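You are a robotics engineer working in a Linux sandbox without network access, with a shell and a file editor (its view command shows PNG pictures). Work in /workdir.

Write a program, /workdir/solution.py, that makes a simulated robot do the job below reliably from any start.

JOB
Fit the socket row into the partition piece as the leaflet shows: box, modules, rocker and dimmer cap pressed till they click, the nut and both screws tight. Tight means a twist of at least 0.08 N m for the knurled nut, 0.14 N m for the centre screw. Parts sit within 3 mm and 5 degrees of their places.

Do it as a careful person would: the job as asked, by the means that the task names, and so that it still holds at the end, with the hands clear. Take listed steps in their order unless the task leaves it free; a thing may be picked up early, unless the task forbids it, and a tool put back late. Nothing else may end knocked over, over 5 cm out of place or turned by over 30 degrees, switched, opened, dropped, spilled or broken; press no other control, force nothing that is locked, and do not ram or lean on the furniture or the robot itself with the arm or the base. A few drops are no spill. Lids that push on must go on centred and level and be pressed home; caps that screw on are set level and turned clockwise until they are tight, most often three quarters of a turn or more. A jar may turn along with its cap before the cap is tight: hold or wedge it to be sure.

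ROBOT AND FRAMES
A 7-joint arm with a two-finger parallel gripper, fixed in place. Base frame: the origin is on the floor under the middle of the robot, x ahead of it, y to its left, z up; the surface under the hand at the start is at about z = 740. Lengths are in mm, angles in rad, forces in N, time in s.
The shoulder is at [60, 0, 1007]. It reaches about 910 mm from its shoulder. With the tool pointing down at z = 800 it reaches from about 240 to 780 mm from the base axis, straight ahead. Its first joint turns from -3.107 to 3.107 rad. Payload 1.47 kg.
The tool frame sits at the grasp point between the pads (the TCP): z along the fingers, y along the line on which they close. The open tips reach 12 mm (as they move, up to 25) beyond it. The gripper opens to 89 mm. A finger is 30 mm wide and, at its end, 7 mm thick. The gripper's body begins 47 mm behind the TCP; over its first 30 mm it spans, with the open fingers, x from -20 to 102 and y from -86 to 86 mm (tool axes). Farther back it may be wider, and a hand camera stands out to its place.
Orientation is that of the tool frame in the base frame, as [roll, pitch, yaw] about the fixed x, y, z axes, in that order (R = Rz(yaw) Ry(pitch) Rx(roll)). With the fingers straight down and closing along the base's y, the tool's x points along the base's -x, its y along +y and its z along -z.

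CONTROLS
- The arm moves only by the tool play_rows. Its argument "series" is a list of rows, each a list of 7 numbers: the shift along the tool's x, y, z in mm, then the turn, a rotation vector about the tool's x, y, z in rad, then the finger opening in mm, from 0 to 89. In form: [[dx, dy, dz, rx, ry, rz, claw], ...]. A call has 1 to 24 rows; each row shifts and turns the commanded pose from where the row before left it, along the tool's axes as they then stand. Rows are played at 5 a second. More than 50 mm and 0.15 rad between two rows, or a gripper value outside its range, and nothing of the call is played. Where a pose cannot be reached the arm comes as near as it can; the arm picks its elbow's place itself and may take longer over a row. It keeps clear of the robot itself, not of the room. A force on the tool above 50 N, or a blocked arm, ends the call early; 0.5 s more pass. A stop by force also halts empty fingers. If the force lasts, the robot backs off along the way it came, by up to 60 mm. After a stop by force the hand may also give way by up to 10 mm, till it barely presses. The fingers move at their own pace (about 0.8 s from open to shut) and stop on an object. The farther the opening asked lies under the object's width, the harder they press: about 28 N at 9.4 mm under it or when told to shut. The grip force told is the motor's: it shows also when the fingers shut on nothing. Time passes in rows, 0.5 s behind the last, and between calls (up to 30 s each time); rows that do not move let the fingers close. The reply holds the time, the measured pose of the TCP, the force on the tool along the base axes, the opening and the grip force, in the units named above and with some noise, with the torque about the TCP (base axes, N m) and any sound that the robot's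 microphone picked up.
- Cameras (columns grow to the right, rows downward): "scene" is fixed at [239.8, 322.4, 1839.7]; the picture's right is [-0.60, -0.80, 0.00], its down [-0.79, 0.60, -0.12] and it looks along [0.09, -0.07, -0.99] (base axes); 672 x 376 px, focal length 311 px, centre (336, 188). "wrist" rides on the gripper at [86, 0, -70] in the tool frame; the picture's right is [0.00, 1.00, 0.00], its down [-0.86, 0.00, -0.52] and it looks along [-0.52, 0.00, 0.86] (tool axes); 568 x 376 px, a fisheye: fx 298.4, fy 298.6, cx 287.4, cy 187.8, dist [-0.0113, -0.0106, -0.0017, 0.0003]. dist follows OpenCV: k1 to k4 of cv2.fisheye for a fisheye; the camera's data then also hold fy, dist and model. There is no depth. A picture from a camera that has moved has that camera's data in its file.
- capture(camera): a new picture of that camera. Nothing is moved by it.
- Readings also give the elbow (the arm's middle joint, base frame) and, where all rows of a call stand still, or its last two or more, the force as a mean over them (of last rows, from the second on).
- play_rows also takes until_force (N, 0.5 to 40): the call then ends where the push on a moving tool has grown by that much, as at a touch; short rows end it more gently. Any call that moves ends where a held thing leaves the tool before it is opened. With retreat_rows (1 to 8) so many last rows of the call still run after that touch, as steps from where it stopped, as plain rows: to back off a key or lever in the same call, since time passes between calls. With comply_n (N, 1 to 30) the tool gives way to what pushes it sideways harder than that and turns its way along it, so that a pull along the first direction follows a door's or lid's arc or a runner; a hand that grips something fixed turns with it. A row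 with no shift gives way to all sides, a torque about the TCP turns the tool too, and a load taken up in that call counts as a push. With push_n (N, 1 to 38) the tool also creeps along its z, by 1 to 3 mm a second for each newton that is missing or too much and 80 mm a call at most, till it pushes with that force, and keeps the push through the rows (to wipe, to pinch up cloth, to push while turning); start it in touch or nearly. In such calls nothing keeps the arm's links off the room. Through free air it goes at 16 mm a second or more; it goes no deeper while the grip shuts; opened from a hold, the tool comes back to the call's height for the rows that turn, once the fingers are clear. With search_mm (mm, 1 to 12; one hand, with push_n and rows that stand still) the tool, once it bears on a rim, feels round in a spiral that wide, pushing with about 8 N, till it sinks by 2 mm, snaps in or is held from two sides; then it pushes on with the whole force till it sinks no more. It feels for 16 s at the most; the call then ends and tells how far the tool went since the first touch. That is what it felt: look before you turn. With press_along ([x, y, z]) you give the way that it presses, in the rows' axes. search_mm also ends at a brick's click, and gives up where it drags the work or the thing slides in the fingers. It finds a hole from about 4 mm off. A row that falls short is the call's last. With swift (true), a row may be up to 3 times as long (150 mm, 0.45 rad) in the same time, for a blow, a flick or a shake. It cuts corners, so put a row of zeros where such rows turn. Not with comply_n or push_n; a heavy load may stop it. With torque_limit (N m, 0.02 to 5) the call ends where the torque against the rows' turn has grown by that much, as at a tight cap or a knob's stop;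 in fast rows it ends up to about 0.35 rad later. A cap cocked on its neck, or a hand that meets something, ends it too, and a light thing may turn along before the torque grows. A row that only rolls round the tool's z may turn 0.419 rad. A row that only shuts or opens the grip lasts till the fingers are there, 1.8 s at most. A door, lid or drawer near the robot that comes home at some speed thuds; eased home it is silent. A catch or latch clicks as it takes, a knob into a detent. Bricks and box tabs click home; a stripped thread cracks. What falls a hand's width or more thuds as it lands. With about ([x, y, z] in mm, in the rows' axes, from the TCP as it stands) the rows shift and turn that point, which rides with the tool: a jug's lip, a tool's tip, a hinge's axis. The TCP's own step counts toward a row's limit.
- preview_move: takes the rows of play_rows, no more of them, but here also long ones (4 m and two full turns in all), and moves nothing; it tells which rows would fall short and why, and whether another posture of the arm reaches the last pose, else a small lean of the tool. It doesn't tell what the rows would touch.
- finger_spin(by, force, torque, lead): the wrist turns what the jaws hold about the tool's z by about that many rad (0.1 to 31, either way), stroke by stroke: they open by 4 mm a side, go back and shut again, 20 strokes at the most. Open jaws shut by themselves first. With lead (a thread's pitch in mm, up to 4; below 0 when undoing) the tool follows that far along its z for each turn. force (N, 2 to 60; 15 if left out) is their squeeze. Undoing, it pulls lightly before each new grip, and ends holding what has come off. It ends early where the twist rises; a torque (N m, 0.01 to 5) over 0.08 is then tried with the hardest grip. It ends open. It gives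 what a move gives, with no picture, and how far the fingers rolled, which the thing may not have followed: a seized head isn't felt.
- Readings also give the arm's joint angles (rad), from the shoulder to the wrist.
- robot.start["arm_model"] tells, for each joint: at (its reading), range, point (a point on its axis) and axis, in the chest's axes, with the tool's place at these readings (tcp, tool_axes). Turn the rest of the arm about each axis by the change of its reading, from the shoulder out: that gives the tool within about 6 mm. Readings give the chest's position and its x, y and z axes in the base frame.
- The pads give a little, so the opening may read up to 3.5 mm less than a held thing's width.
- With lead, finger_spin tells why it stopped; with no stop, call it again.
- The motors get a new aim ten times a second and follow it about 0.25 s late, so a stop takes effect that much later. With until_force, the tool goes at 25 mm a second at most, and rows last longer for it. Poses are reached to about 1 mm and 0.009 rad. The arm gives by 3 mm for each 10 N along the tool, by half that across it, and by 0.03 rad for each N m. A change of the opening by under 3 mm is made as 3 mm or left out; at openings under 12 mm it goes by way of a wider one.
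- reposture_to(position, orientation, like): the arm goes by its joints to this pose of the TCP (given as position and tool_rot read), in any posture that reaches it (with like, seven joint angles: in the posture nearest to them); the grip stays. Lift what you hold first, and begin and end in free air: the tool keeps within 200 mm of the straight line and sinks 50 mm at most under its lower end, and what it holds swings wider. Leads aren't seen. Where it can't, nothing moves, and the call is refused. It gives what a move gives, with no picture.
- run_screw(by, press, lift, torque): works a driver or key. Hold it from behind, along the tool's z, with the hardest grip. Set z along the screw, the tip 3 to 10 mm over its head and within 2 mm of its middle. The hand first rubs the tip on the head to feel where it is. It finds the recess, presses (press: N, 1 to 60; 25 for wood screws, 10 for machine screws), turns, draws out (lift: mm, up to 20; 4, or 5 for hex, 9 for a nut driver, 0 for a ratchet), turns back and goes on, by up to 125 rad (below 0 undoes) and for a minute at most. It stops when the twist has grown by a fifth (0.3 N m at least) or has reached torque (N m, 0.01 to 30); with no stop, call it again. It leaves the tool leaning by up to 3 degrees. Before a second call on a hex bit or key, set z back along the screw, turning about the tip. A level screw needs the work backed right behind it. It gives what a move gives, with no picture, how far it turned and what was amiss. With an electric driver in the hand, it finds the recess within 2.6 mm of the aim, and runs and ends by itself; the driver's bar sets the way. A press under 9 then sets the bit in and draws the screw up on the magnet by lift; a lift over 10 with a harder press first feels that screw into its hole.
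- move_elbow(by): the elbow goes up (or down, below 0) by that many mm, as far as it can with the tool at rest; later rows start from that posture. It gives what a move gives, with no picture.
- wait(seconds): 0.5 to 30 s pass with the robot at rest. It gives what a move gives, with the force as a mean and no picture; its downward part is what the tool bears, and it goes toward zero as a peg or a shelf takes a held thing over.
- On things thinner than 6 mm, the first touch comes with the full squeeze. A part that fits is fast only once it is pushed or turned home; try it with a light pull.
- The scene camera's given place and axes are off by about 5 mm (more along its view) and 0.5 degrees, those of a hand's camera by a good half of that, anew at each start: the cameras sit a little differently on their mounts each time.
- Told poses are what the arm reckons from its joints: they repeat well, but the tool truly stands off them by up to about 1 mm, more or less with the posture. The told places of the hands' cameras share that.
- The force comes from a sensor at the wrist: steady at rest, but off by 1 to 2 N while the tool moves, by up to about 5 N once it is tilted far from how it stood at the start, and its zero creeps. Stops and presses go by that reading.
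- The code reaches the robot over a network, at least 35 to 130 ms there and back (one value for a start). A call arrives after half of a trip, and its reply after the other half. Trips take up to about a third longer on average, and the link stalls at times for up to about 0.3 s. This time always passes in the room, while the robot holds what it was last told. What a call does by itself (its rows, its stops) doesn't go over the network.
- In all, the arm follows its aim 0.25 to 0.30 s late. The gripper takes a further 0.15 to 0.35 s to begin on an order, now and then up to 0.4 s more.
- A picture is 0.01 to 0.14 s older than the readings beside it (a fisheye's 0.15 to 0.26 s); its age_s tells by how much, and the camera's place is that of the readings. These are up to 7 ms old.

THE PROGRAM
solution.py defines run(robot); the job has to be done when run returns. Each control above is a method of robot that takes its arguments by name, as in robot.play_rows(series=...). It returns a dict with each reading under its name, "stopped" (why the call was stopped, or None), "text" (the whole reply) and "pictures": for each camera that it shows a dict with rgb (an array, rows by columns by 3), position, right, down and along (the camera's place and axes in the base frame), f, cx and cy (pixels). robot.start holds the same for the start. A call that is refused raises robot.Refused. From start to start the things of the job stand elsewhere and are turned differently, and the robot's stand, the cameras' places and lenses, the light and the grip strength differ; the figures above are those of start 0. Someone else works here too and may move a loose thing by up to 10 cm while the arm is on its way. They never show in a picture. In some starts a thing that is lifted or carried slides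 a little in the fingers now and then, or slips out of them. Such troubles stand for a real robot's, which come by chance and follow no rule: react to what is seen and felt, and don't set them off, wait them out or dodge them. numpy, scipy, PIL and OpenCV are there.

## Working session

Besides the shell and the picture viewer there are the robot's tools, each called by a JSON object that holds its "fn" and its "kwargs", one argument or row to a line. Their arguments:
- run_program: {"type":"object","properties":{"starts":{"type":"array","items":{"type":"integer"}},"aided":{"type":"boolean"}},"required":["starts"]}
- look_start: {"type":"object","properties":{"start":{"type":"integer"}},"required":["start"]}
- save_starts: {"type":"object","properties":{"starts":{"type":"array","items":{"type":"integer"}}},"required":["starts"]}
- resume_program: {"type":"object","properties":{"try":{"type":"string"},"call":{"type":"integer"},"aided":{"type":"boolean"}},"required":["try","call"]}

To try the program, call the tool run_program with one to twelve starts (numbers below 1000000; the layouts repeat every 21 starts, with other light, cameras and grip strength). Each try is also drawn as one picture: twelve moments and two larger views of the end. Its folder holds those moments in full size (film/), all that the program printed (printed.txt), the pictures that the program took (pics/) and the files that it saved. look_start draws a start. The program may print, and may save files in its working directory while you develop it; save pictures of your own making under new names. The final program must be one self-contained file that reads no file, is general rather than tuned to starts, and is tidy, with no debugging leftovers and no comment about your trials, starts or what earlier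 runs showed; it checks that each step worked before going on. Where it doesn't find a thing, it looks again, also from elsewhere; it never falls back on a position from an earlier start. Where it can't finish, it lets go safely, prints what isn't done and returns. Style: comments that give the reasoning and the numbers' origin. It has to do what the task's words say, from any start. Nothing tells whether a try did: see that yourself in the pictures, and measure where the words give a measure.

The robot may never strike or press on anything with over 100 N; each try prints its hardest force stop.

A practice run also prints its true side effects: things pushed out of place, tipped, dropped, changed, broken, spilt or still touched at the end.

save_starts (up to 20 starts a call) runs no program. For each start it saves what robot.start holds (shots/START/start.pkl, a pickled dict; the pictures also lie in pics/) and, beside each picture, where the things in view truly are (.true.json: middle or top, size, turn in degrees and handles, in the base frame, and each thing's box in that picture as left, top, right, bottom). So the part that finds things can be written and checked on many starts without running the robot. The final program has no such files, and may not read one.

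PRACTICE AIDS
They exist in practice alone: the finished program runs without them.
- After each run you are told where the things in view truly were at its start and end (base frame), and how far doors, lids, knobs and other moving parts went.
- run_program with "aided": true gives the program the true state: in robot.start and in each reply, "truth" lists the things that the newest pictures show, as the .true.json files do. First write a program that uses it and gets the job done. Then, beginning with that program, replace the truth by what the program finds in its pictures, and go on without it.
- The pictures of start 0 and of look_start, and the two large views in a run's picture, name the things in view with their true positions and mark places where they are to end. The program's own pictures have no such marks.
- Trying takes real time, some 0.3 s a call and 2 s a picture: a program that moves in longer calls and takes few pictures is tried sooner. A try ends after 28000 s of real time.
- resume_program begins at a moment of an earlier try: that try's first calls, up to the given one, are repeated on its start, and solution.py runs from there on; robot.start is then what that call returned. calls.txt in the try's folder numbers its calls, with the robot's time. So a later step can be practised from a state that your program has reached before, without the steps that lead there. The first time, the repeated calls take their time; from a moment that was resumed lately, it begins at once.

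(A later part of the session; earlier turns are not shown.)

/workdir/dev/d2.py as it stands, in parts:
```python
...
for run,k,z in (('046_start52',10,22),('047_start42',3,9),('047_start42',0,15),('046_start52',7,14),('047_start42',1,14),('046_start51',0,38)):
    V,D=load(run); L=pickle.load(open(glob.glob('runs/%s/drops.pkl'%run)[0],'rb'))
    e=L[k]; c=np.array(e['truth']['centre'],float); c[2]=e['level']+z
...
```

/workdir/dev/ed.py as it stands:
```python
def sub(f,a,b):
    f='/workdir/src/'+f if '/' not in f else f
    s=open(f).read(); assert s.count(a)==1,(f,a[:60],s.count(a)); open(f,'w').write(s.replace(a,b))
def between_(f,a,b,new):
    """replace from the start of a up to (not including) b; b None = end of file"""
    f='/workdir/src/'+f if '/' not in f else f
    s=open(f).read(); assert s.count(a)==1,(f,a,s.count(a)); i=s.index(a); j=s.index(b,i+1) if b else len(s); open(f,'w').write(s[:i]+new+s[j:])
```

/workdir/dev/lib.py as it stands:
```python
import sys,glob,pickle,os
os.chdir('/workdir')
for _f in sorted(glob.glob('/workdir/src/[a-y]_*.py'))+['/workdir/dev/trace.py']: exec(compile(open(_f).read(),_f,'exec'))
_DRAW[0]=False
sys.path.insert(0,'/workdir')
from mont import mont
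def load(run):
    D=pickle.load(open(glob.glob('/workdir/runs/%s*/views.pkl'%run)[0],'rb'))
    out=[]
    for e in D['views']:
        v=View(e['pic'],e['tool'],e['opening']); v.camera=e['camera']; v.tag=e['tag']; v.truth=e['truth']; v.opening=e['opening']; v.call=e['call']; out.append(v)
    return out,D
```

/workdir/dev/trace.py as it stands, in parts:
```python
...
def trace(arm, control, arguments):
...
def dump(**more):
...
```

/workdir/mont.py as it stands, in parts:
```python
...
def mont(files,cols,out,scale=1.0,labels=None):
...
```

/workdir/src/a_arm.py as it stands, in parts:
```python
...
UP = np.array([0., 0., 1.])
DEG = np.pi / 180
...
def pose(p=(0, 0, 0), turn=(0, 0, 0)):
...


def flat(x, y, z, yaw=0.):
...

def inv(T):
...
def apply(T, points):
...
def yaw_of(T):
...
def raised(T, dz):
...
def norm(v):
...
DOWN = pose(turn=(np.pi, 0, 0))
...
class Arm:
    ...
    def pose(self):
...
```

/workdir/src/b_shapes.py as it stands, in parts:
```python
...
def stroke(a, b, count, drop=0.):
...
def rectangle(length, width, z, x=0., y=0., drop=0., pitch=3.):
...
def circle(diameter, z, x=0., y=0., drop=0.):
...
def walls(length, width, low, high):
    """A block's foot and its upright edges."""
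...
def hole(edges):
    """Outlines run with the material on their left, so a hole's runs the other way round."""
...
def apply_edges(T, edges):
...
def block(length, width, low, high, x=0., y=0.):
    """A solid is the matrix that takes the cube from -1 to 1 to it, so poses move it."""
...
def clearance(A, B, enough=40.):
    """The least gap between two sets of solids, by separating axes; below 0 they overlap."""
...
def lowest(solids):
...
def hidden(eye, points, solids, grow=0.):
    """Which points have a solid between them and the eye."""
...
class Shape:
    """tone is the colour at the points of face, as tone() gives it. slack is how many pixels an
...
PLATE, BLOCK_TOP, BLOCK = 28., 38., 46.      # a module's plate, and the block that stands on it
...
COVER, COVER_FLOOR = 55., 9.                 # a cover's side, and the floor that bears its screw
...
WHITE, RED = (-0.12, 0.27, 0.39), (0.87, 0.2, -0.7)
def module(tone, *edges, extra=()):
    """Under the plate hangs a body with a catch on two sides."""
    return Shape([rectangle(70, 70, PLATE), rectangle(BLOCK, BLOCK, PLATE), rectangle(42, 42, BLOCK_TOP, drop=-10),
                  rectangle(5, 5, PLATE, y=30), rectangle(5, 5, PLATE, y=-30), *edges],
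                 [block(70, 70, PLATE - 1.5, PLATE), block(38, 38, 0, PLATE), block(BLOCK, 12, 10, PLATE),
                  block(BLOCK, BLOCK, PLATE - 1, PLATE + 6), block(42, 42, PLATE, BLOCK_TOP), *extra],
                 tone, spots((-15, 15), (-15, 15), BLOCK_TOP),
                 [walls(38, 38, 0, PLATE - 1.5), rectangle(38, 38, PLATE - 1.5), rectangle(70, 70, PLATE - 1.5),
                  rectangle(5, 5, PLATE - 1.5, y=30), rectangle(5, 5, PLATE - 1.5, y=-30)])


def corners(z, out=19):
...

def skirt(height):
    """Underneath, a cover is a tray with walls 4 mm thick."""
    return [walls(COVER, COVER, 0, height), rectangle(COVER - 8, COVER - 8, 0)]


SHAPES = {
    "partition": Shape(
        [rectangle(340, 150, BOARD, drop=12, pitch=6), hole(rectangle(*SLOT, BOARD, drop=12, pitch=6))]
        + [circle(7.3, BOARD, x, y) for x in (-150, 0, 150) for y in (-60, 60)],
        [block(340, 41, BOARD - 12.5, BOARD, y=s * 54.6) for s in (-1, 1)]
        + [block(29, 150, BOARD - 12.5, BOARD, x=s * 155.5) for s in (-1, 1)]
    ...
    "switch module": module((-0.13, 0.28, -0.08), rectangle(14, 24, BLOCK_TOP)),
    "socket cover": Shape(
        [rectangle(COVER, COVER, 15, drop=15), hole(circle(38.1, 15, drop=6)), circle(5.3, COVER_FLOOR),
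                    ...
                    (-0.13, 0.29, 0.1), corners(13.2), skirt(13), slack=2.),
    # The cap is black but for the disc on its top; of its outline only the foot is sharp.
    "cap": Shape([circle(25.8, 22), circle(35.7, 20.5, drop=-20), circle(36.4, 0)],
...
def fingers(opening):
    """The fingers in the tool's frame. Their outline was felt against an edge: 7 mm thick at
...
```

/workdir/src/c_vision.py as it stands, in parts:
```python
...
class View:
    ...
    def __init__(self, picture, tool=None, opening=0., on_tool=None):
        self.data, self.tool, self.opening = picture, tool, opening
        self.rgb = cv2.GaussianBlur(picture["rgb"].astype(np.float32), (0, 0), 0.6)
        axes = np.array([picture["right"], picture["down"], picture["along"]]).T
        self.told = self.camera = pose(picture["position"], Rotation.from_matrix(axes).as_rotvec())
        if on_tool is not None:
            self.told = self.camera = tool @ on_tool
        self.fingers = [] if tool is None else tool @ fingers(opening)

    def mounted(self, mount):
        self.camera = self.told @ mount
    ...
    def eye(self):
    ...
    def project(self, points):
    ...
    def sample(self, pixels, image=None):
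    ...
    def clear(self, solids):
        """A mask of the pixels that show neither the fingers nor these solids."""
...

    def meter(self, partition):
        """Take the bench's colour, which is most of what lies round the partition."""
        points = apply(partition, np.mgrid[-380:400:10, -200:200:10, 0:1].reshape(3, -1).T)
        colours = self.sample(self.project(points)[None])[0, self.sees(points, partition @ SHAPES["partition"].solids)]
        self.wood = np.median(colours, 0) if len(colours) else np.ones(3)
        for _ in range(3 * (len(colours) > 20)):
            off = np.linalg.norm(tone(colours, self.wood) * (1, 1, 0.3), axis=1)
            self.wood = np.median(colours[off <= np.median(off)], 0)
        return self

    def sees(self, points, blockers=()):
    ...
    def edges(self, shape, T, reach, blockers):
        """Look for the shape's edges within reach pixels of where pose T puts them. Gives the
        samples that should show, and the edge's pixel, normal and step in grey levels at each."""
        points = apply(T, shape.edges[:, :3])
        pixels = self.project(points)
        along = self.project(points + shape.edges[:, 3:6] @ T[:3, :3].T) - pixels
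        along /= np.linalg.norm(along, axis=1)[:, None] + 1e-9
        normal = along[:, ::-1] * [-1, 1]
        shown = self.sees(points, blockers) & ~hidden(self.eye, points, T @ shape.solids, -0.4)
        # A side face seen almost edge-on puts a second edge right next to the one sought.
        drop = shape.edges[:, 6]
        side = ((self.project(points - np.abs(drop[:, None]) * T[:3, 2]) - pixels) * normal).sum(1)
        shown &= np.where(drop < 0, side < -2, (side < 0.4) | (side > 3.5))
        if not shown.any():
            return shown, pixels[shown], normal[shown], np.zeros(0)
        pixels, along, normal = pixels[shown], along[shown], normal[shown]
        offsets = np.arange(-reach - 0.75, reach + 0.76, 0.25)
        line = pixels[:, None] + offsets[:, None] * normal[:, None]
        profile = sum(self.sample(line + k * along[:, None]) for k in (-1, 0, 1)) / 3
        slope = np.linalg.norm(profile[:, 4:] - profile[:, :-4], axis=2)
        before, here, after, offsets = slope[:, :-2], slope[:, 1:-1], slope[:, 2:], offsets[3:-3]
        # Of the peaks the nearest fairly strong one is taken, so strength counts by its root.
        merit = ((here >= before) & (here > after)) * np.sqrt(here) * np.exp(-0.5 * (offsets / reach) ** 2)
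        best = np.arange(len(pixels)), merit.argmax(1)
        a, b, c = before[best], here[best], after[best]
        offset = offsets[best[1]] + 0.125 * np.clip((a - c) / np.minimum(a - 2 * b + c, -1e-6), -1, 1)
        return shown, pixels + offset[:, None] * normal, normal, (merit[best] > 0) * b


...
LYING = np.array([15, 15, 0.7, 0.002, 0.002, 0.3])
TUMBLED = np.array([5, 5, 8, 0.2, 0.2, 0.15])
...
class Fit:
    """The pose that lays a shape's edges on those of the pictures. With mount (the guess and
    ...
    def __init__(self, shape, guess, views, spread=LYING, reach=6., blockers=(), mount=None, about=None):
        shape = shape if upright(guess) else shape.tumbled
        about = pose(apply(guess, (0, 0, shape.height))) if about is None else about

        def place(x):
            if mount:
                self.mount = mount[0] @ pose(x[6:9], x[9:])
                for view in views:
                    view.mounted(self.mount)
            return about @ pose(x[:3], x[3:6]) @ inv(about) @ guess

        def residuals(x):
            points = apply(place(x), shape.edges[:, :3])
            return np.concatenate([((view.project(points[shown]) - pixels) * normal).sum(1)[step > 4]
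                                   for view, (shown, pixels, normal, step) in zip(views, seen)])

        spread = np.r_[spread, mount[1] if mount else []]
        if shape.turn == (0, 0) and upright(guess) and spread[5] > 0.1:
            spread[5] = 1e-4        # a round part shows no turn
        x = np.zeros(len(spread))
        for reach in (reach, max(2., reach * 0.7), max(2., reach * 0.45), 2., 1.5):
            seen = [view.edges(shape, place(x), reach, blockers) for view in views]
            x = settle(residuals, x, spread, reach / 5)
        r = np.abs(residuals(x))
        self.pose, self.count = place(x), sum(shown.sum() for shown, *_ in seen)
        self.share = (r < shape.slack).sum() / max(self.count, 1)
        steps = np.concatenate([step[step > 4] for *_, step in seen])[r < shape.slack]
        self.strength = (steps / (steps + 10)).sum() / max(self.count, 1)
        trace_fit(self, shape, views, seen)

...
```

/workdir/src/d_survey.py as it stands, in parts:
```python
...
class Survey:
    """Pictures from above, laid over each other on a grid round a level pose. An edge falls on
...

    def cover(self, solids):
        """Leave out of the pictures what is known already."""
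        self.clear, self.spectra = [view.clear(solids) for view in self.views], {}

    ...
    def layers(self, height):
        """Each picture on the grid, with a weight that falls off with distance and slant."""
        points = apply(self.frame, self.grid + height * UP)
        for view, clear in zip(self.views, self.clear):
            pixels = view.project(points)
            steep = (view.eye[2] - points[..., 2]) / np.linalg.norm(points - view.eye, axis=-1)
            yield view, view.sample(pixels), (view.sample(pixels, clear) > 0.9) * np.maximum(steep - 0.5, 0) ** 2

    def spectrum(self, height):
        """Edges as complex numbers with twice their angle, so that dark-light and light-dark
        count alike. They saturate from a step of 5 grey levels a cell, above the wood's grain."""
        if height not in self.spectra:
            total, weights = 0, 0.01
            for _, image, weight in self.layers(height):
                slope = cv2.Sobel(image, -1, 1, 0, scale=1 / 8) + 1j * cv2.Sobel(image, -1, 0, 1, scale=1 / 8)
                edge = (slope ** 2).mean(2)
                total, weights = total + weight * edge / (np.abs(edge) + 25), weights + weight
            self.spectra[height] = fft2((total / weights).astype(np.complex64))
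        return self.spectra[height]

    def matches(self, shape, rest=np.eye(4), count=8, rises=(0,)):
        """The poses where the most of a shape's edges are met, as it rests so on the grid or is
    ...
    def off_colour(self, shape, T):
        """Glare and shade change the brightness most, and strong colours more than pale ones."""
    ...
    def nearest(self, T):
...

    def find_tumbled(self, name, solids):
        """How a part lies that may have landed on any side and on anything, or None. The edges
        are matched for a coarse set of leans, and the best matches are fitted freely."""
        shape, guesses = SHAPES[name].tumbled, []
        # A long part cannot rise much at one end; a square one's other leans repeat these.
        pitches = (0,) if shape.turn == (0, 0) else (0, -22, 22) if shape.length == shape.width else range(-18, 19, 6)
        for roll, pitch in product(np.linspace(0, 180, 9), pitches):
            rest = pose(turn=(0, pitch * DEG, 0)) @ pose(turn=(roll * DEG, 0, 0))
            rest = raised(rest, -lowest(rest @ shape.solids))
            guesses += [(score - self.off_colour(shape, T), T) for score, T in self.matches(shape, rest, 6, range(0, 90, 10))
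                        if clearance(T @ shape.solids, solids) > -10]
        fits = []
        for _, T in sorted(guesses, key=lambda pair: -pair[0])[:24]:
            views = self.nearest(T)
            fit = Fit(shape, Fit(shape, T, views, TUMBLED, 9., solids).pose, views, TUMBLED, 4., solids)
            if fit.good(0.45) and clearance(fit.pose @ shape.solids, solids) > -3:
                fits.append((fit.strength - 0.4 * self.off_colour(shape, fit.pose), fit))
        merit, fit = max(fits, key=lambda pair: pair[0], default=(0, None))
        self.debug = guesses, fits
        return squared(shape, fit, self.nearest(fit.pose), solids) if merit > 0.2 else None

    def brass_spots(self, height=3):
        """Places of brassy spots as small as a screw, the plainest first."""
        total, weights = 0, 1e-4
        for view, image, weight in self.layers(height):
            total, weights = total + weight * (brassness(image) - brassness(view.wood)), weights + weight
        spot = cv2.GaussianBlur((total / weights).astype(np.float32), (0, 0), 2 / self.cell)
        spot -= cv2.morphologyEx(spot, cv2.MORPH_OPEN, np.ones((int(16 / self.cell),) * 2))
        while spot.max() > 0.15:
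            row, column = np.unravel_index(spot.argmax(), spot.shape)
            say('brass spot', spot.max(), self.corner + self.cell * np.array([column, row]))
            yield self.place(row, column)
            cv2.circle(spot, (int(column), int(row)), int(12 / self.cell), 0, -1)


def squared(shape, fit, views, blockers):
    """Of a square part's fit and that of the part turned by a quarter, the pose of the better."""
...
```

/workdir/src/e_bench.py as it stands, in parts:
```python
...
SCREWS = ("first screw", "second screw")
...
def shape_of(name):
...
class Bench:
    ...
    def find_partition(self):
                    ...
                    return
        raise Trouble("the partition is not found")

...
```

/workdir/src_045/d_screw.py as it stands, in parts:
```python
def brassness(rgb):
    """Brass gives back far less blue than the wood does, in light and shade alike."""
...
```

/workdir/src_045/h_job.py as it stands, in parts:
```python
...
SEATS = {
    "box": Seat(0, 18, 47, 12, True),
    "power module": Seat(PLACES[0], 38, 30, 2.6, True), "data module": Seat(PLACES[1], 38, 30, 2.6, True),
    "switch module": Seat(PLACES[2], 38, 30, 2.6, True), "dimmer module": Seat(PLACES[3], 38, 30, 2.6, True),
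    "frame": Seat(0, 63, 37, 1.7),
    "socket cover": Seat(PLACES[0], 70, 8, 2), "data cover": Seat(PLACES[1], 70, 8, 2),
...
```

```bash
cd /workdir && python3 - <<'E'
import sys; sys.path.insert(0,'/workdir/dev')
from ed import *
between_('d_survey.py','    def find_tumbled(','    def brass_spots(','''    def tumbled_matches(self, shape):
        """Matches for a coarse set of leans and heights, the likeliest first. A long part cannot
        rise much at one end; a square one's other leans repeat these."""
        pitches = (0,) if shape.turn == (0, 0) else (0, -22, 22) if shape.length == shape.width else range(-18, 19, 6)
        found = []
        for roll, pitch in product(np.linspace(0, 180, 9), pitches):
            rest = pose(turn=(0, pitch * DEG, 0)) @ pose(turn=(roll * DEG, 0, 0))
            rest = raised(rest, -lowest(rest @ shape.solids))
            found += [(score - 0.5 * self.off_colour(shape, T), T) for score, T in self.matches(shape, rest, 5, range(0, 90, 10))]
        return [T for _, T in sorted(found, key=lambda pair: -pair[0])]

    def find_tumbled(self, name, solids, fixed):
        """How a part lies that may have landed on any side and on anything, or None."""
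        shape, level = SHAPES[name].tumbled, self.frame[2, 3]

        def judged(guess, reach):
            fit = Fit(shape, guess, self.nearest(guess), TUMBLED, reach, fixed)
            own = fit.pose @ shape.solids
            # It neither floats nor sticks in what cannot give way.
            floats, sunk = min(clearance(own, solids), lowest(own) - level), -min(clearance(own, fixed), lowest(own) - level)
            fit.merit = fit.strength - 0.3 * self.off_colour(shape, fit.pose) - 0.03 * max(floats - 1, sunk - 1, 0) - (fit.count < 40)
            return fit

        def polished(fit):
            """Close parallel edges catch a fit, so it is shaken: tipped, raised and turned over."""
            for _ in range(3):
                before, middle = fit.merit, pose(apply(fit.pose, (0, 0, shape.height / 2)))
                shakes = [pose(turn=sign * 0.12 * axis) for sign in (-1, 1) for axis in np.eye(3)[:2]] + [pose(sign * 5 * UP) for sign in (-1, 1)]
                guesses = [middle @ shake @ inv(middle) @ fit.pose for shake in shakes] + [fit.pose @ pose((0, 0, shape.height), (np.pi, 0, 0))]
                fit = max([fit] + [judged(guess, 4.) for guess in guesses], key=lambda fit: fit.merit)
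                if fit.merit < before + 0.01:
                    break
            return fit

        guesses = islice((T for T in self.tumbled_matches(shape) if clearance(T @ shape.solids, fixed) > -12), 20)
        fits = sorted((judged(T, 7.) for T in guesses), key=lambda fit: -fit.merit)
        self.debug = [polished(fit) for fit in fits[:4]]
        fit = max(self.debug, key=lambda fit: fit.merit)
        return squared(shape, fit, self.nearest(fit.pose), fixed) if fit.merit > 0.3 else None

''')
between_('d_survey.py','    def cover(self','    def place(','''    def cover(self, solids, outlines=()):
        """Leave out of the pictures what is known already: solids whole, and of things that may
        bear the one sought, which are given as shape and pose, the edges."""
        self.clear, self.spectra = [view.clear(solids) for view in self.views], {}
        for view in self.views:
            view.explain(outlines)

''')
sub('d_survey.py','''            for _, image, weight in self.layers(height):
''','''            for _, image, weight in self.layers(height):
''')
sub('d_survey.py','''            yield view, view.sample(pixels), (view.sample(pixels, clear) > 0.9) * np.maximum(steep - 0.5, 0) ** 2''',
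'''            yield view, pixels, (view.sample(pixels, clear) > 0.9) * np.maximum(steep - 0.5, 0) ** 2''')
sub('d_survey.py','''            for _, image, weight in self.layers(height):
                slope =''','''            for view, pixels, weight in self.layers(height):
                image = view.sample(pixels)
                slope =''')
sub('d_survey.py','''edge = (slope ** 2).mean(2)
                total, weights = total + weight * edge / (np.abs(edge) + 25), weights + weight''','''edge = (slope ** 2).mean(2)
                total, weights = total + weight * view.sample(pixels, view.new) * edge / (np.abs(edge) + 25), weights + weight''')
sub('d_survey.py','''        for view, image, weight in self.layers(height):
            total, weights = total + weight * (brassness(image) - brassness(view.wood))''','''        for view, pixels, weight in self.layers(height):
            total, weights = total + weight * (brassness(view.sample(pixels)) - brassness(view.wood))''')
sub('d_survey.py','"""Each picture on the grid, with a weight','"""Each picture\'s pixels on the grid, with a weight')
sub('c_vision.py','''        self.fingers = [] if tool is None else tool @ fingers(opening)
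''','''        self.fingers = [] if tool is None else tool @ fingers(opening)
        self.explain(())
''')
sub('c_vision.py','''    def meter(self''','''    def explain(self, things):
        """Mark the edges of known things, given as shape and pose: new is low there, else 1."""
        self.new = np.ones(self.rgb.shape[:2], np.float32)
        solids = [T @ shape.solids for shape, T in things]
        for shape, T in things:
            edges = apply_edges(T, shape.tumbled.edges)
            edges = edges[~hidden(self.eye, edges[:, :3], np.concatenate(solids), -0.4)]
            ends = self.project(edges[:, None, :3] + edges[:, None, 3:6] * [[-3], [3]])
            cv2.polylines(self.new, np.round(ends.clip(-2000, 2000)).astype(np.int32), False, 0.25, 3)

    def meter(self''')
sub('c_vision.py','''        steps = np.concatenate([step[step > 4] for *_, step in seen])[r < shape.slack]
        self.strength = (steps / (steps + 10)).sum() / max(self.count, 1)
''','''        worth = np.concatenate([(step / (step + 10) * view.new[tuple(pixels.round().astype(int).T[::-1])])[step > 4]
                                for view, (_, pixels, _, step) in zip(views, seen)])
        self.strength = (worth / (1 + (r / shape.slack) ** 4)).sum() / max(self.count, 1)
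''')
sub('c_vision.py','''        return shown, pixels + offset[:, None] * normal, normal,''','''        return shown, pixels + offset[:, None] * normal, normal,''')
sub('c_vision.py','''view.new[tuple(pixels.round().astype(int).T[::-1])])''','''view.new[tuple(pixels.round().astype(int).clip(0, np.array(view.new.shape[::-1]) - 1).T[::-1])])''')
E
cat > dev/q2.py <<'E'
# tumbled finder on the drop sets
from lib import *
import time
def middle(sh): return np.array([0,0,sh.height/2+(2.5 if sh.length>280 and sh.height>40 else 0)])
only=os.environ.get('ONLY'); fresh=os.environ.get('FRESH')
END={('046_start46',6):((586,487,747),180),('046_start46',7):((582,300,847),None),('046_start46',8):((552,286,855),None),('047_start44',2):((612,16,747),180),('047_start42',5):((618,364,751),180),('047_start48',3):((633,26,744),0),('047_start48',4):((407,-187,750),90),('046_start52',8):((627,-51,754),None)}
SKIP={('047_start44',5),('046_start46',9),('046_start51',9),('046_start51',10),('046_start52',9),('047_start48',0)}
_tm=Survey.tumbled_matches
for run in sys.argv[1:]:
    V,D=load(run); L=pickle.load(open(glob.glob('runs/%s*/drops.pkl'%run)[0],'rb')); fixed={}
    cache='/workdir/dev/fixed_%s.pkl'%run
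    old=pickle.load(open(cache,'rb')) if os.path.exists(cache) else {}
    for k,e in enumerate(L):
        name=e['name']
        if name in SCREWS: continue
        at=dict(e['at']); at.update(fixed); at.pop(name,None)
        if only and str(k) not in only.split(','):
            if name in old: fixed[name]=old[name]
            continue
        views=[V[i].meter(at['partition']) for i in e['views']]
        t=time.time(); frame=flat(*e['was'][:2,3],e['level'],yaw_of(at['partition']))
        S=Survey(views,frame,(240,240),3.); solids=np.concatenate([P@shape_of(n).solids for n,P in at.items()])
        fx=np.concatenate([P@shape_of(n).solids for n,P in at.items() if n in e['fitted'] or n=='partition'])
        S.cover(at['leaflet']@SHAPES['leaflet'].solids,[(shape_of(n),P) for n,P in at.items()])
        gf='/workdir/dev/cache/g_%s_%d.pkl'%(run,k)
        if fresh or not os.path.exists(gf): pickle.dump(_tm(S,SHAPES[name].tumbled),open(gf,'wb'))
        G=pickle.load(open(gf,'rb')); S.tumbled_matches=lambda sh:G
        T=S.find_tumbled(name,solids,fx); sh=SHAPES[name]; tr=e['truth']; fits=S.debug
        if (run,k) in END: tr=dict(centre=END[run,k][0],tilt=END[run,k][1])
        if (run,k) in SKIP: tr=None
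        s='%s %2d %-14s'%(run[-2:],k,name)
        f=max(fits,key=lambda f:f.merit); P=f.pose
        c=apply(P,middle(sh)); tilt=np.arccos(np.clip(P[2,2],-1,1))/DEG
        rivals=[p.merit for p in fits if norm(apply(p.pose,middle(sh))-c)>8 or abs(p.pose[:3,2]@P[:3,2]-1)>0.1]
        s+=' merit %.2f sh %.2f next %.2f tilt %3.0f'%(f.merit,f.share,max(rivals,default=0),tilt)
        s+=(' err %.0f tilt %s'%(norm(c-tr['centre']),tr['tilt']) if tr else ' (not in view)')
        if tr:
            tt=tilt if tr['tilt'] is None else tr['tilt']; dt=min(abs(tilt-tt),abs(180-tilt-tt) if name=='nut' else 99)
            r=[i for i,P in enumerate(G) if norm(apply(P,middle(sh))-tr['centre'])<12 and abs(np.arccos(np.clip(P[2,2],-1,1))/DEG-tt)<20]
            bad=norm(c-tr['centre'])>4 or dt>5
            s+=' rank %s'%(r[0] if r else '-')+(' BAD (%.0f off)'%norm((tr['centre']-e['was'][:3,3])[:2]) if bad else '')
            if not bad: fixed[name]=f.pose if T is None else T
            else: fixed[name]=pose((0,0,-500))@P
        print(s,'%.0fs'%(time.time()-t),flush=True)
    if not only: pickle.dump(fixed,open(cache,'wb'))
E
cat > dev/q2.sh <<'E'
cd /workdir/dev; mkdir -p cache; export OMP_NUM_THREADS=1 OPENBLAS_NUM_THREADS=1; (timeout 570 python3 q2.py 046_start46 047_start44 047_start42 > o1.txt 2>&1 &  timeout 570 python3 q2.py 046_start51 046_start52 047_start48 > o2.txt 2>&1; wait); cat o1.txt o2.txt
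E
bash dev/q2.sh
```

```text
46  0 power module   merit 0.50 sh 0.83 next 0.00 tilt   0 err 1 tilt 0 rank 0 20s
46  1 data module    merit 0.47 sh 0.79 next 0.16 tilt  38 err 1 tilt 38 rank 0 20s
46  2 switch module  merit 0.66 sh 0.86 next 0.00 tilt   3 err 1 tilt 3 rank 0 18s
46  3 dimmer module  merit 0.67 sh 0.95 next 0.00 tilt   1 err 1 tilt 2 rank 0 24s
46  4 frame          merit 0.49 sh 0.78 next 0.00 tilt  21 err 1 tilt 21 rank 1 69s
46  5 socket cover   merit 0.42 sh 0.70 next 0.00 tilt 177 err 2 tilt 180 rank 1 12s
46  6 data cover     merit 0.59 sh 0.75 next 0.00 tilt 177 err 6 tilt 180 rank 0 BAD (124 off) 12s
46  7 rocker         merit 0.70 sh 1.00 next 0.00 tilt 177 err 216 tilt None rank - BAD (50 off) 11s
46  8 dimmer cover   merit 0.43 sh 0.79 next 0.42 tilt   4 err 235 tilt None rank - BAD (16 off) 11s
46  9 nut            merit 0.42 sh 0.81 next 0.39 tilt 106 (not in view) 4s
46 10 cap            merit 0.41 sh 0.75 next 0.35 tilt  49 err 4 tilt 90 rank - BAD (143 off) 7s
44  0 socket cover   merit 0.50 sh 0.82 next 0.00 tilt  90 err 1 tilt 90 rank 2 12s
44  1 data cover     merit 0.55 sh 0.75 next 0.00 tilt 177 err 2 tilt 180 rank 0 12s
44  2 rocker         merit 0.70 sh 0.98 next 0.00 tilt 176 err 2 tilt 180 rank 0 13s
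44  3 dimmer cover   merit 0.60 sh 0.91 next 0.00 tilt   1 err 1 tilt 0 rank 0 12s
44  4 nut            merit 0.58 sh 0.99 next 0.00 tilt   4 err 2 tilt 0 rank 1 4s
44  5 cap            merit 0.42 sh 1.00 next 0.36 tilt  64 (not in view) 6s
42  0 socket cover   merit 0.34 sh 0.69 next 0.00 tilt 174 err 2 tilt 180 rank 0 BAD (65 off) 14s
42  1 data cover     merit 0.56 sh 0.79 next 0.00 tilt 177 err 2 tilt 180 rank 0 13s
42  2 rocker         merit 0.45 sh 0.69 next 0.37 tilt 116 err 219 tilt 0 rank 8 BAD (2 off) 12s
42  3 dimmer cover   merit 0.62 sh 0.83 next 0.00 tilt   2 err 2 tilt 180 rank 1 BAD (154 off) 11s
42  4 nut            merit 0.54 sh 0.96 next 0.00 tilt   2 err 2 tilt 0 rank 3 5s
42  5 cap            merit 0.47 sh 0.97 next 0.00 tilt 177 err 3 tilt 180 rank 5 8s
51  0 power module   merit 0.59 sh 0.82 next 0.00 tilt 179 err 2 tilt 180 rank 0 24s
51  1 data module    merit 0.55 sh 0.89 next 0.00 tilt  28 err 0 tilt 28 rank 0 20s
51  2 switch module  merit 0.50 sh 0.91 next 0.00 tilt   7 err 1 tilt 7 rank 0 18s
51  3 dimmer module  merit 0.64 sh 0.97 next 0.00 tilt   1 err 1 tilt 0 rank 0 15s
51  4 frame          merit 0.55 sh 0.68 next 0.00 tilt   1 err 1 tilt 0 rank 1 82s
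51  5 socket cover   merit 0.43 sh 0.94 next 0.00 tilt  11 err 1 tilt 14 rank 4 11s
51  6 data cover     merit 0.40 sh 0.70 next 0.39 tilt 177 err 11 tilt 180 rank 1 BAD (71 off) 11s
51  7 rocker         merit 0.68 sh 0.99 next 0.00 tilt 178 err 2 tilt 180 rank 0 9s
51  8 dimmer cover   merit 0.56 sh 0.80 next 0.00 tilt  13 err 2 tilt 12 rank 0 11s
51  9 nut            merit 0.34 sh 0.62 next 0.30 tilt  62 (not in view) 4s
51 10 cap            merit 0.21 sh 0.52 next 0.19 tilt  43 (not in view) 7s
52  0 power module   merit 0.57 sh 0.90 next 0.00 tilt  23 err 1 tilt 23 rank 0 13s
52  1 data module    merit 0.73 sh 0.97 next 0.00 tilt   2 err 1 tilt 2 rank 0 16s
52  2 switch module  merit 0.73 sh 0.95 next 0.00 tilt   1 err 0 tilt 0 rank 0 18s
52  3 dimmer module  merit 0.76 sh 0.94 next 0.00 tilt   1 err 1 tilt 0 rank 0 15s
52  4 frame          merit 0.54 sh 0.86 next 0.00 tilt   7 err 0 tilt 7 rank 3 64s
52  5 socket cover   merit 0.47 sh 0.96 next 0.00 tilt   7 err 1 tilt 7 rank 5 12s
52  6 data cover     merit 0.28 sh 0.59 next 0.00 tilt 172 err 10 tilt 173 rank 1 BAD (32 off) 13s
52  7 rocker         merit 0.71 sh 0.99 next 0.00 tilt 178 err 1 tilt 180 rank 0 8s
52  8 dimmer cover   merit 0.58 sh 0.89 next 0.52 tilt  90 err 36 tilt None rank - BAD (104 off) 11s
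52  9 nut            merit 0.38 sh 0.65 next 0.38 tilt  32 (not in view) 5s
52 10 cap            merit 0.49 sh 0.96 next 0.00 tilt 179 err 1 tilt 180 rank 0 5s
48  0 socket cover   merit 0.59 sh 0.90 next 0.58 tilt  90 (not in view) 11s
48  1 data cover     merit 0.70 sh 0.93 next 0.00 tilt   1 err 1 tilt 0 rank 0 10s
48  2 rocker         merit 0.44 sh 0.97 next 0.27 tilt   6 err 2 tilt 3 rank 1 13s
48  3 dimmer cover   merit 0.72 sh 0.87 next 0.00 tilt   3 err 4 tilt 0 rank 0 BAD (52 off) 9s
48  4 nut            merit 0.35 sh 0.60 next 0.33 tilt 121 err 4 tilt 90 rank - BAD (95 off) 5s
```

```bash
cd /workdir/dev && cat > d3.py <<'E'
from lib import *
ims=[];lab=[]
for run,k in (('047_start42',0),('047_start42',1),('047_start42',3),('046_start52',7),('046_start52',10),('046_start51',0)):
    V,D=load(run); L=pickle.load(open(glob.glob('runs/%s/drops.pkl'%run)[0],'rb'))
    e=L[k]; sh=SHAPES[e['name']].tumbled; c=np.array(e['truth']['centre'],float)
    best=None; views=[V[i] for i in e['views']]
    for s in (1,-1):
        T=flat(c[0],c[1],e['level']+sh.height,s*e['truth']['yaw']*DEG)@DOWN
        for q in (0,1):
            f=Fit(sh,T@flat(0,0,0,q*np.pi/2),views,LYING,3.); best=f if best is None or f.strength>best.strength else best
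    print(e['name'],best.strength,best.share,best.pose[2,3]-e['level'])
    v=max(views,key=lambda v:norm((v.eye-c)[:2])*v.sees(apply(best.pose,sh.edges[:,:3])).all()*(norm((v.eye-c)[:2])<170))
    p=v.project(c).round(); K=5; im=cv2.resize(cv2.getRectSubPix(v.data['rgb'][...,::-1].copy(),(91,91),tuple(p)),None,fx=K,fy=K,interpolation=cv2.INTER_CUBIC)
    shown,pix,n,step=v.edges(sh,best.pose,1.5,()); P=v.project(apply(best.pose,sh.edges[shown,:3]))
    for a,b,nn,st in zip(P,pix,n,step): cv2.circle(im,tuple(((a-p+45.5)*K).astype(int)),1,(0,255,0) if st>4 and abs((a-b)@nn)<0.8 else (255,0,255),-1)
    ims.append(im); lab.append(e['name'])
mont(ims,3,'v/a.png',1.0,lab)
E
python3 d3.py
```

```text
socket cover 0.4866541433723071 0.6471471471471472 14.016586447489317
data cover 0.592924421728571 0.7662337662337663 14.522091332487093
dimmer cover 0.6183696813463 0.7345844504021448 9.235259441522658
rocker 0.6755564170046824 0.9113924050632911 14.458310578102214
cap 0.6469698494652402 0.9482758620689655 21.67697669198526
power module 0.597548217354062 0.797945205479452 38.71138708676517
```

View /workdir/v/a.png

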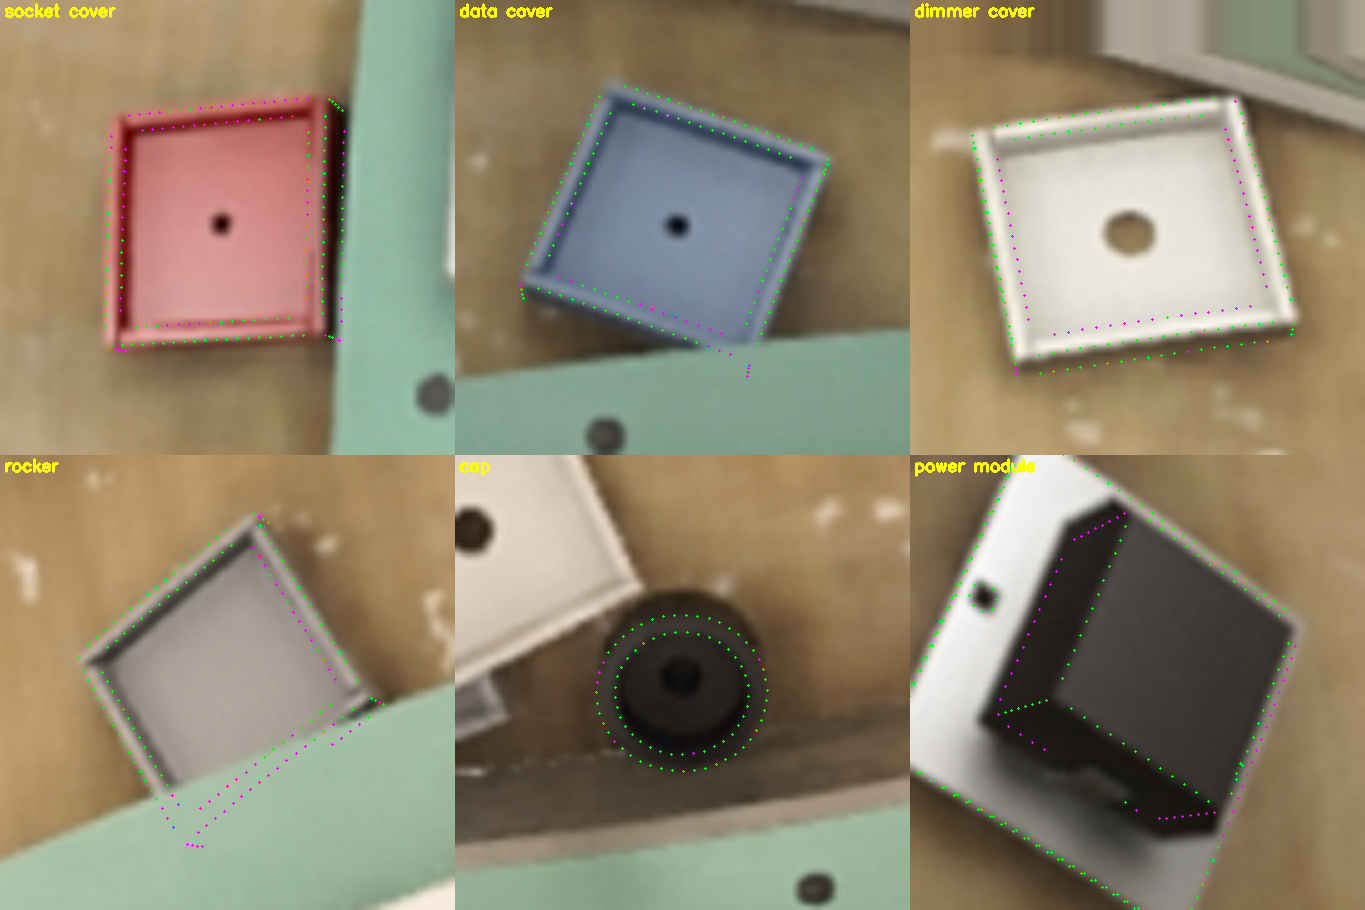

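```bash
cd /workdir && python3 - <<'E'
import sys; sys.path.insert(0,'/workdir/dev')
from ed import *
between_('b_shapes.py','def skirt(height)','SHAPES = {','''def cover(height, bore, edges, solids, tone, **options):
    """Underneath, a cover is a tray that goes over its module's block."""
    tray = [block(COVER, 3.5, 0, 6, y=s * 25.75) for s in (-1, 1)] + [block(3.5, COVER, 0, 6, x=s * 25.75) for s in (-1, 1)]
    below = [walls(COVER, COVER, 0, height), rectangle(48, 48, 0), rectangle(48, 48, 6)] + [circle(bore, 6)] * (bore > 0)
    return Shape(edges, [block(COVER, COVER, 6, COVER_FLOOR), *tray, *solids], tone, corners(height), below, **options)


''')
between_('b_shapes.py','    "socket cover": Shape(','    # The cap is black','''    "socket cover": cover(
        15, 5.3, [rectangle(COVER, COVER, 15, drop=15), hole(circle(38.1, 15, drop=6)), circle(5.3, COVER_FLOOR),
                  circle(5, COVER_FLOOR, 9.5), circle(5, COVER_FLOOR, -9.5)],
        [block(COVER, 8, 6, 15, y=s * 23.5) for s in (-1, 1)] + [block(8, COVER, 6, 15, x=s * 23.5) for s in (-1, 1)], RED),
    "data cover": cover(
        14, 5.3, [rectangle(16.8, 53.8, 14, s * 18.3, drop=5) for s in (-1, 1)]
        + [rectangle(12, 12, 14, s * 18, pitch=2) for s in (-1, 1)] + [circle(5.3, COVER_FLOOR)],
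        [block(17.5, COVER, 6, 14, s * 18.75) for s in (-1, 1)], (-0.24, 0.43, 0.13)),
    "dimmer cover": cover(9, 10.6, [rectangle(COVER, COVER, 9, drop=9), circle(10.6, 9)], [], WHITE, turn=(0, 90)),
    "rocker": cover(13.2, 0, [rectangle(54, 54, 13.2, drop=13), stroke((-27, 0, 14), (27, 0, 14), 18)],
                    [block(54, 54, 6, 13.2)], (-0.13, 0.29, 0.1), slack=2.),
''')
sub('b_shapes.py','''block(BLOCK, 12, 10, PLATE),
                  block(BLOCK, BLOCK, PLATE - 1, PLATE + 6),''','''block(BLOCK, 12, 10, PLATE),
                  block(BLOCK, BLOCK, PLATE - 4, PLATE + 6),''')
sub('b_shapes.py','[walls(38, 38, 0, PLATE - 1.5), rectangle(38, 38, PLATE - 1.5),','[walls(38, 38, 0, PLATE - 4), rectangle(BLOCK, BLOCK, PLATE - 1.5),')
sub('d_survey.py','fit.merit = fit.strength - 0.3 * self.off_colour(shape, fit.pose) - 0.03 * max(floats - 1, sunk - 1, 0) - (fit.count < 40)',
'''# Grain and stray edges give a strength of 0.2 anywhere; more samples above that tell more.
            evidence = (fit.strength - 0.2) * np.sqrt(fit.count / (2 * len(shape.edges)))
            fit.merit = evidence - 0.2 * self.off_colour(shape, fit.pose) - 0.02 * max(floats - 1, sunk - 1, 0)''')
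sub('d_survey.py','if fit.merit > 0.3 else None','if fit.merit > 0.15 else None')
E
cat > dev/mkdrops.py <<'E'
from lib import *
import re
C={'045_start43':('switch module',(510,-177,822),0),'045_start45':('box',(274,293,775),90),'045_start50':('power module',None,0),'045_start44':('dimmer cover',None,0),'045_start48':('dimmer cover',None,0),'045_start53':('dimmer cover',None,0)}
for run,(name,c,tilt) in C.items():
    V,D=load(run); T=open('runs/%s/trace.txt'%run).read()
    n=int(re.findall(r'saved trouble(\d+)',T[:T.index('is not found')])[-1])
    d=pickle.load(open('runs/%s/state_trouble%d.pkl'%(run,n),'rb')); aim=d[2]; d=d[0]
    idx=[i for i,v in enumerate(V) if v.call>n][:4]
    if c is None: c=apply(d['at']['partition']@SEATS[name].pose,(0,0,SHAPES[name].height/2+(5 if run[-2:] in('48','53') else 1)))
    print(run,name,n,idx,c)
    pickle.dump([dict(name=name,was=aim,at=d['at'],fitted=d['fitted'],level=d['level'],views=idx,truth=dict(centre=np.array(c),tilt=tilt))],open('runs/%s/drops.pkl'%run,'wb'))
E
cd dev; python3 mkdrops.py; sed -i 's/047_start42 >/047_start42 045_start43 045_start45 045_start50 045_start44 >/; s/047_start48 >/047_start48 045_start48 045_start53 >/' q2.sh; sed -i "s/S=Survey(views,frame,(240,240),3.)/S=Survey(views,frame,(240,240),float(np.clip(SHAPES[name].length\/20,1.5,3.5)))/" q2.py; FRESH=1 bash q2.sh
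```

```text
045_start43 switch module 205 [43, 44, 45, 46] (510, -177, 822)
045_start45 box 97 [25, 26, 27, 28] (274, 293, 775)
045_start50 power module 152 [37, 38, 39, 40] [ 454.23 -246.13  798.6 ]
045_start44 dimmer cover 655 [106, 107, 108, 109] [ 495.68 -116.36  815.9 ]
045_start48 dimmer cover 570 [95, 96, 97, 98] [494.51 -66.81 819.  ]
045_start53 dimmer cover 593 [102, 103, 104, 105] [503.34 267.97 819.6 ]
46  0 power module   merit 0.36 sh 0.94 next 0.00 tilt   0 err 1 tilt 0 rank 0 17s
46  1 data module    merit 0.28 sh 0.80 next 0.00 tilt  38 err 1 tilt 38 rank 0 18s
46  2 switch module  merit 0.48 sh 0.86 next 0.00 tilt   3 err 1 tilt 3 rank 0 15s
46  3 dimmer module  merit 0.48 sh 0.95 next 0.00 tilt   1 err 1 tilt 2 rank 0 16s
46  4 frame          merit 0.30 sh 0.78 next 0.00 tilt  21 err 1 tilt 21 rank 1 59s
46  5 socket cover   merit 0.37 sh 0.76 next 0.00 tilt 179 err 1 tilt 180 rank 0 16s
46  6 data cover     merit 0.42 sh 0.75 next 0.00 tilt 179 err 6 tilt 180 rank 0 BAD (124 off) 20s
46  7 rocker         merit 0.60 sh 1.00 next 0.00 tilt 179 err 216 tilt None rank - BAD (50 off) 15s
46  8 dimmer cover   merit 0.32 sh 0.75 next 0.00 tilt 178 err 233 tilt None rank - BAD (16 off) 24s
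46  9 nut            merit 0.35 sh 0.80 next 0.16 tilt 107 (not in view) 12s
46 10 cap            merit 0.32 sh 0.75 next 0.20 tilt  88 err 202 tilt 90 rank - BAD (143 off) 13s
44  0 socket cover   merit 0.25 sh 0.76 next 0.00 tilt  90 err 1 tilt 90 rank 2 17s
44  1 data cover     merit 0.36 sh 0.73 next 0.00 tilt 176 err 2 tilt 180 rank 0 22s
44  2 rocker         merit 0.53 sh 0.95 next 0.00 tilt 169 err 6 tilt 180 rank 0 BAD (107 off) 19s
44  3 dimmer cover   merit 0.34 sh 0.92 next 0.00 tilt   1 err 1 tilt 0 rank 0 19s
44  4 nut            merit 0.38 sh 0.99 next 0.00 tilt   4 err 2 tilt 0 rank 1 12s
44  5 cap            merit 0.05 sh 1.00 next 0.01 tilt  64 (not in view) 17s
42  0 socket cover   merit 0.22 sh 0.65 next 0.00 tilt 177 err 2 tilt 180 rank 0 18s
42  1 data cover     merit 0.38 sh 0.73 next 0.00 tilt 178 err 2 tilt 180 rank 0 22s
42  2 rocker         merit 0.18 sh 0.99 next 0.00 tilt   1 err 2 tilt 0 rank 0 17s
42  3 dimmer cover   merit 0.48 sh 0.84 next 0.00 tilt 179 err 2 tilt 180 rank 3 19s
42  4 nut            merit 0.35 sh 0.98 next 0.00 tilt 178 err 2 tilt 0 rank 3 10s
42  5 cap            merit 0.29 sh 0.98 next 0.00 tilt 178 err 3 tilt 180 rank 1 13s
43  0 switch module  merit 0.42 sh 0.91 next 0.00 tilt   1 err 0 tilt 0 rank 0 14s
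45  0 box            merit 0.26 sh 0.80 next 0.25 tilt  86 err 7 tilt 90 rank 0 BAD (15 off) 62s
50  0 power module   merit -0.00 sh 0.38 next -0.08 tilt  56 err 242 tilt 0 rank - BAD (349 off) 16s
44  0 dimmer cover   merit -0.06 sh 0.41 next -0.07 tilt  91 err 198 tilt 0 rank - BAD (11 off) 24s
51  0 power module   merit 0.42 sh 0.83 next 0.00 tilt 178 err 2 tilt 180 rank 0 16s
51  1 data module    merit 0.34 sh 0.89 next 0.00 tilt  28 err 0 tilt 28 rank 0 17s
51  2 switch module  merit 0.30 sh 0.90 next 0.00 tilt   7 err 1 tilt 7 rank 1 18s
51  3 dimmer module  merit 0.43 sh 0.97 next 0.00 tilt   1 err 1 tilt 0 rank 0 16s
51  4 frame          merit 0.38 sh 0.68 next 0.00 tilt   1 err 1 tilt 0 rank 1 62s
51  5 socket cover   merit 0.20 sh 0.94 next 0.00 tilt  11 err 1 tilt 14 rank 0 19s
51  6 data cover     merit 0.18 sh 0.68 next 0.00 tilt 169 err 2 tilt 180 rank 0 BAD (71 off) 18s
51  7 rocker         merit 0.56 sh 1.00 next 0.00 tilt 175 err 2 tilt 180 rank 1 BAD (24 off) 17s
51  8 dimmer cover   merit 0.31 sh 0.80 next 0.00 tilt  12 err 2 tilt 12 rank 0 18s
51  9 nut            merit 0.13 sh 0.75 next 0.00 tilt   1 (not in view) 11s
51 10 cap            merit 0.11 sh 0.69 next 0.06 tilt  20 (not in view) 15s
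52  0 power module   merit 0.38 sh 0.89 next 0.00 tilt  23 err 1 tilt 23 rank 0 15s
52  1 data module    merit 0.53 sh 0.97 next 0.00 tilt   2 err 1 tilt 2 rank 0 15s
52  2 switch module  merit 0.55 sh 0.95 next 0.00 tilt   1 err 0 tilt 0 rank 0 17s
52  3 dimmer module  merit 0.57 sh 0.94 next 0.00 tilt   0 err 1 tilt 0 rank 0 16s
52  4 frame          merit 0.35 sh 0.87 next 0.00 tilt   7 err 0 tilt 7 rank 2 71s
52  5 socket cover   merit 0.26 sh 0.96 next 0.00 tilt   7 err 1 tilt 7 rank 3 22s
52  6 data cover     merit 0.09 sh 0.62 next 0.00 tilt 173 err 1 tilt 173 rank 0 25s
52  7 rocker         merit 0.60 sh 1.00 next 0.00 tilt 178 err 1 tilt 180 rank 0 15s
52  8 dimmer cover   merit 0.39 sh 0.89 next 0.29 tilt  90 err 36 tilt None rank - BAD (104 off) 20s
52  9 nut            merit 0.18 sh 0.65 next 0.15 tilt  49 (not in view) 13s
52 10 cap            merit 0.33 sh 0.97 next 0.00 tilt 179 err 1 tilt 180 rank 0 15s
48  0 socket cover   merit 0.34 sh 0.79 next 0.00 tilt  90 (not in view) 26s
48  1 data cover     merit 0.47 sh 0.93 next 0.00 tilt   1 err 1 tilt 0 rank 0 14s
48  2 rocker         merit 0.20 sh 0.96 next 0.00 tilt   6 err 2 tilt 3 rank 1 20s
48  3 dimmer cover   merit 0.47 sh 0.78 next 0.00 tilt 179 err 4 tilt 0 rank 0 BAD (52 off) 19s
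48  4 nut            merit 0.23 sh 0.65 next 0.18 tilt 122 err 3 tilt 90 rank - BAD (95 off) 14s
```

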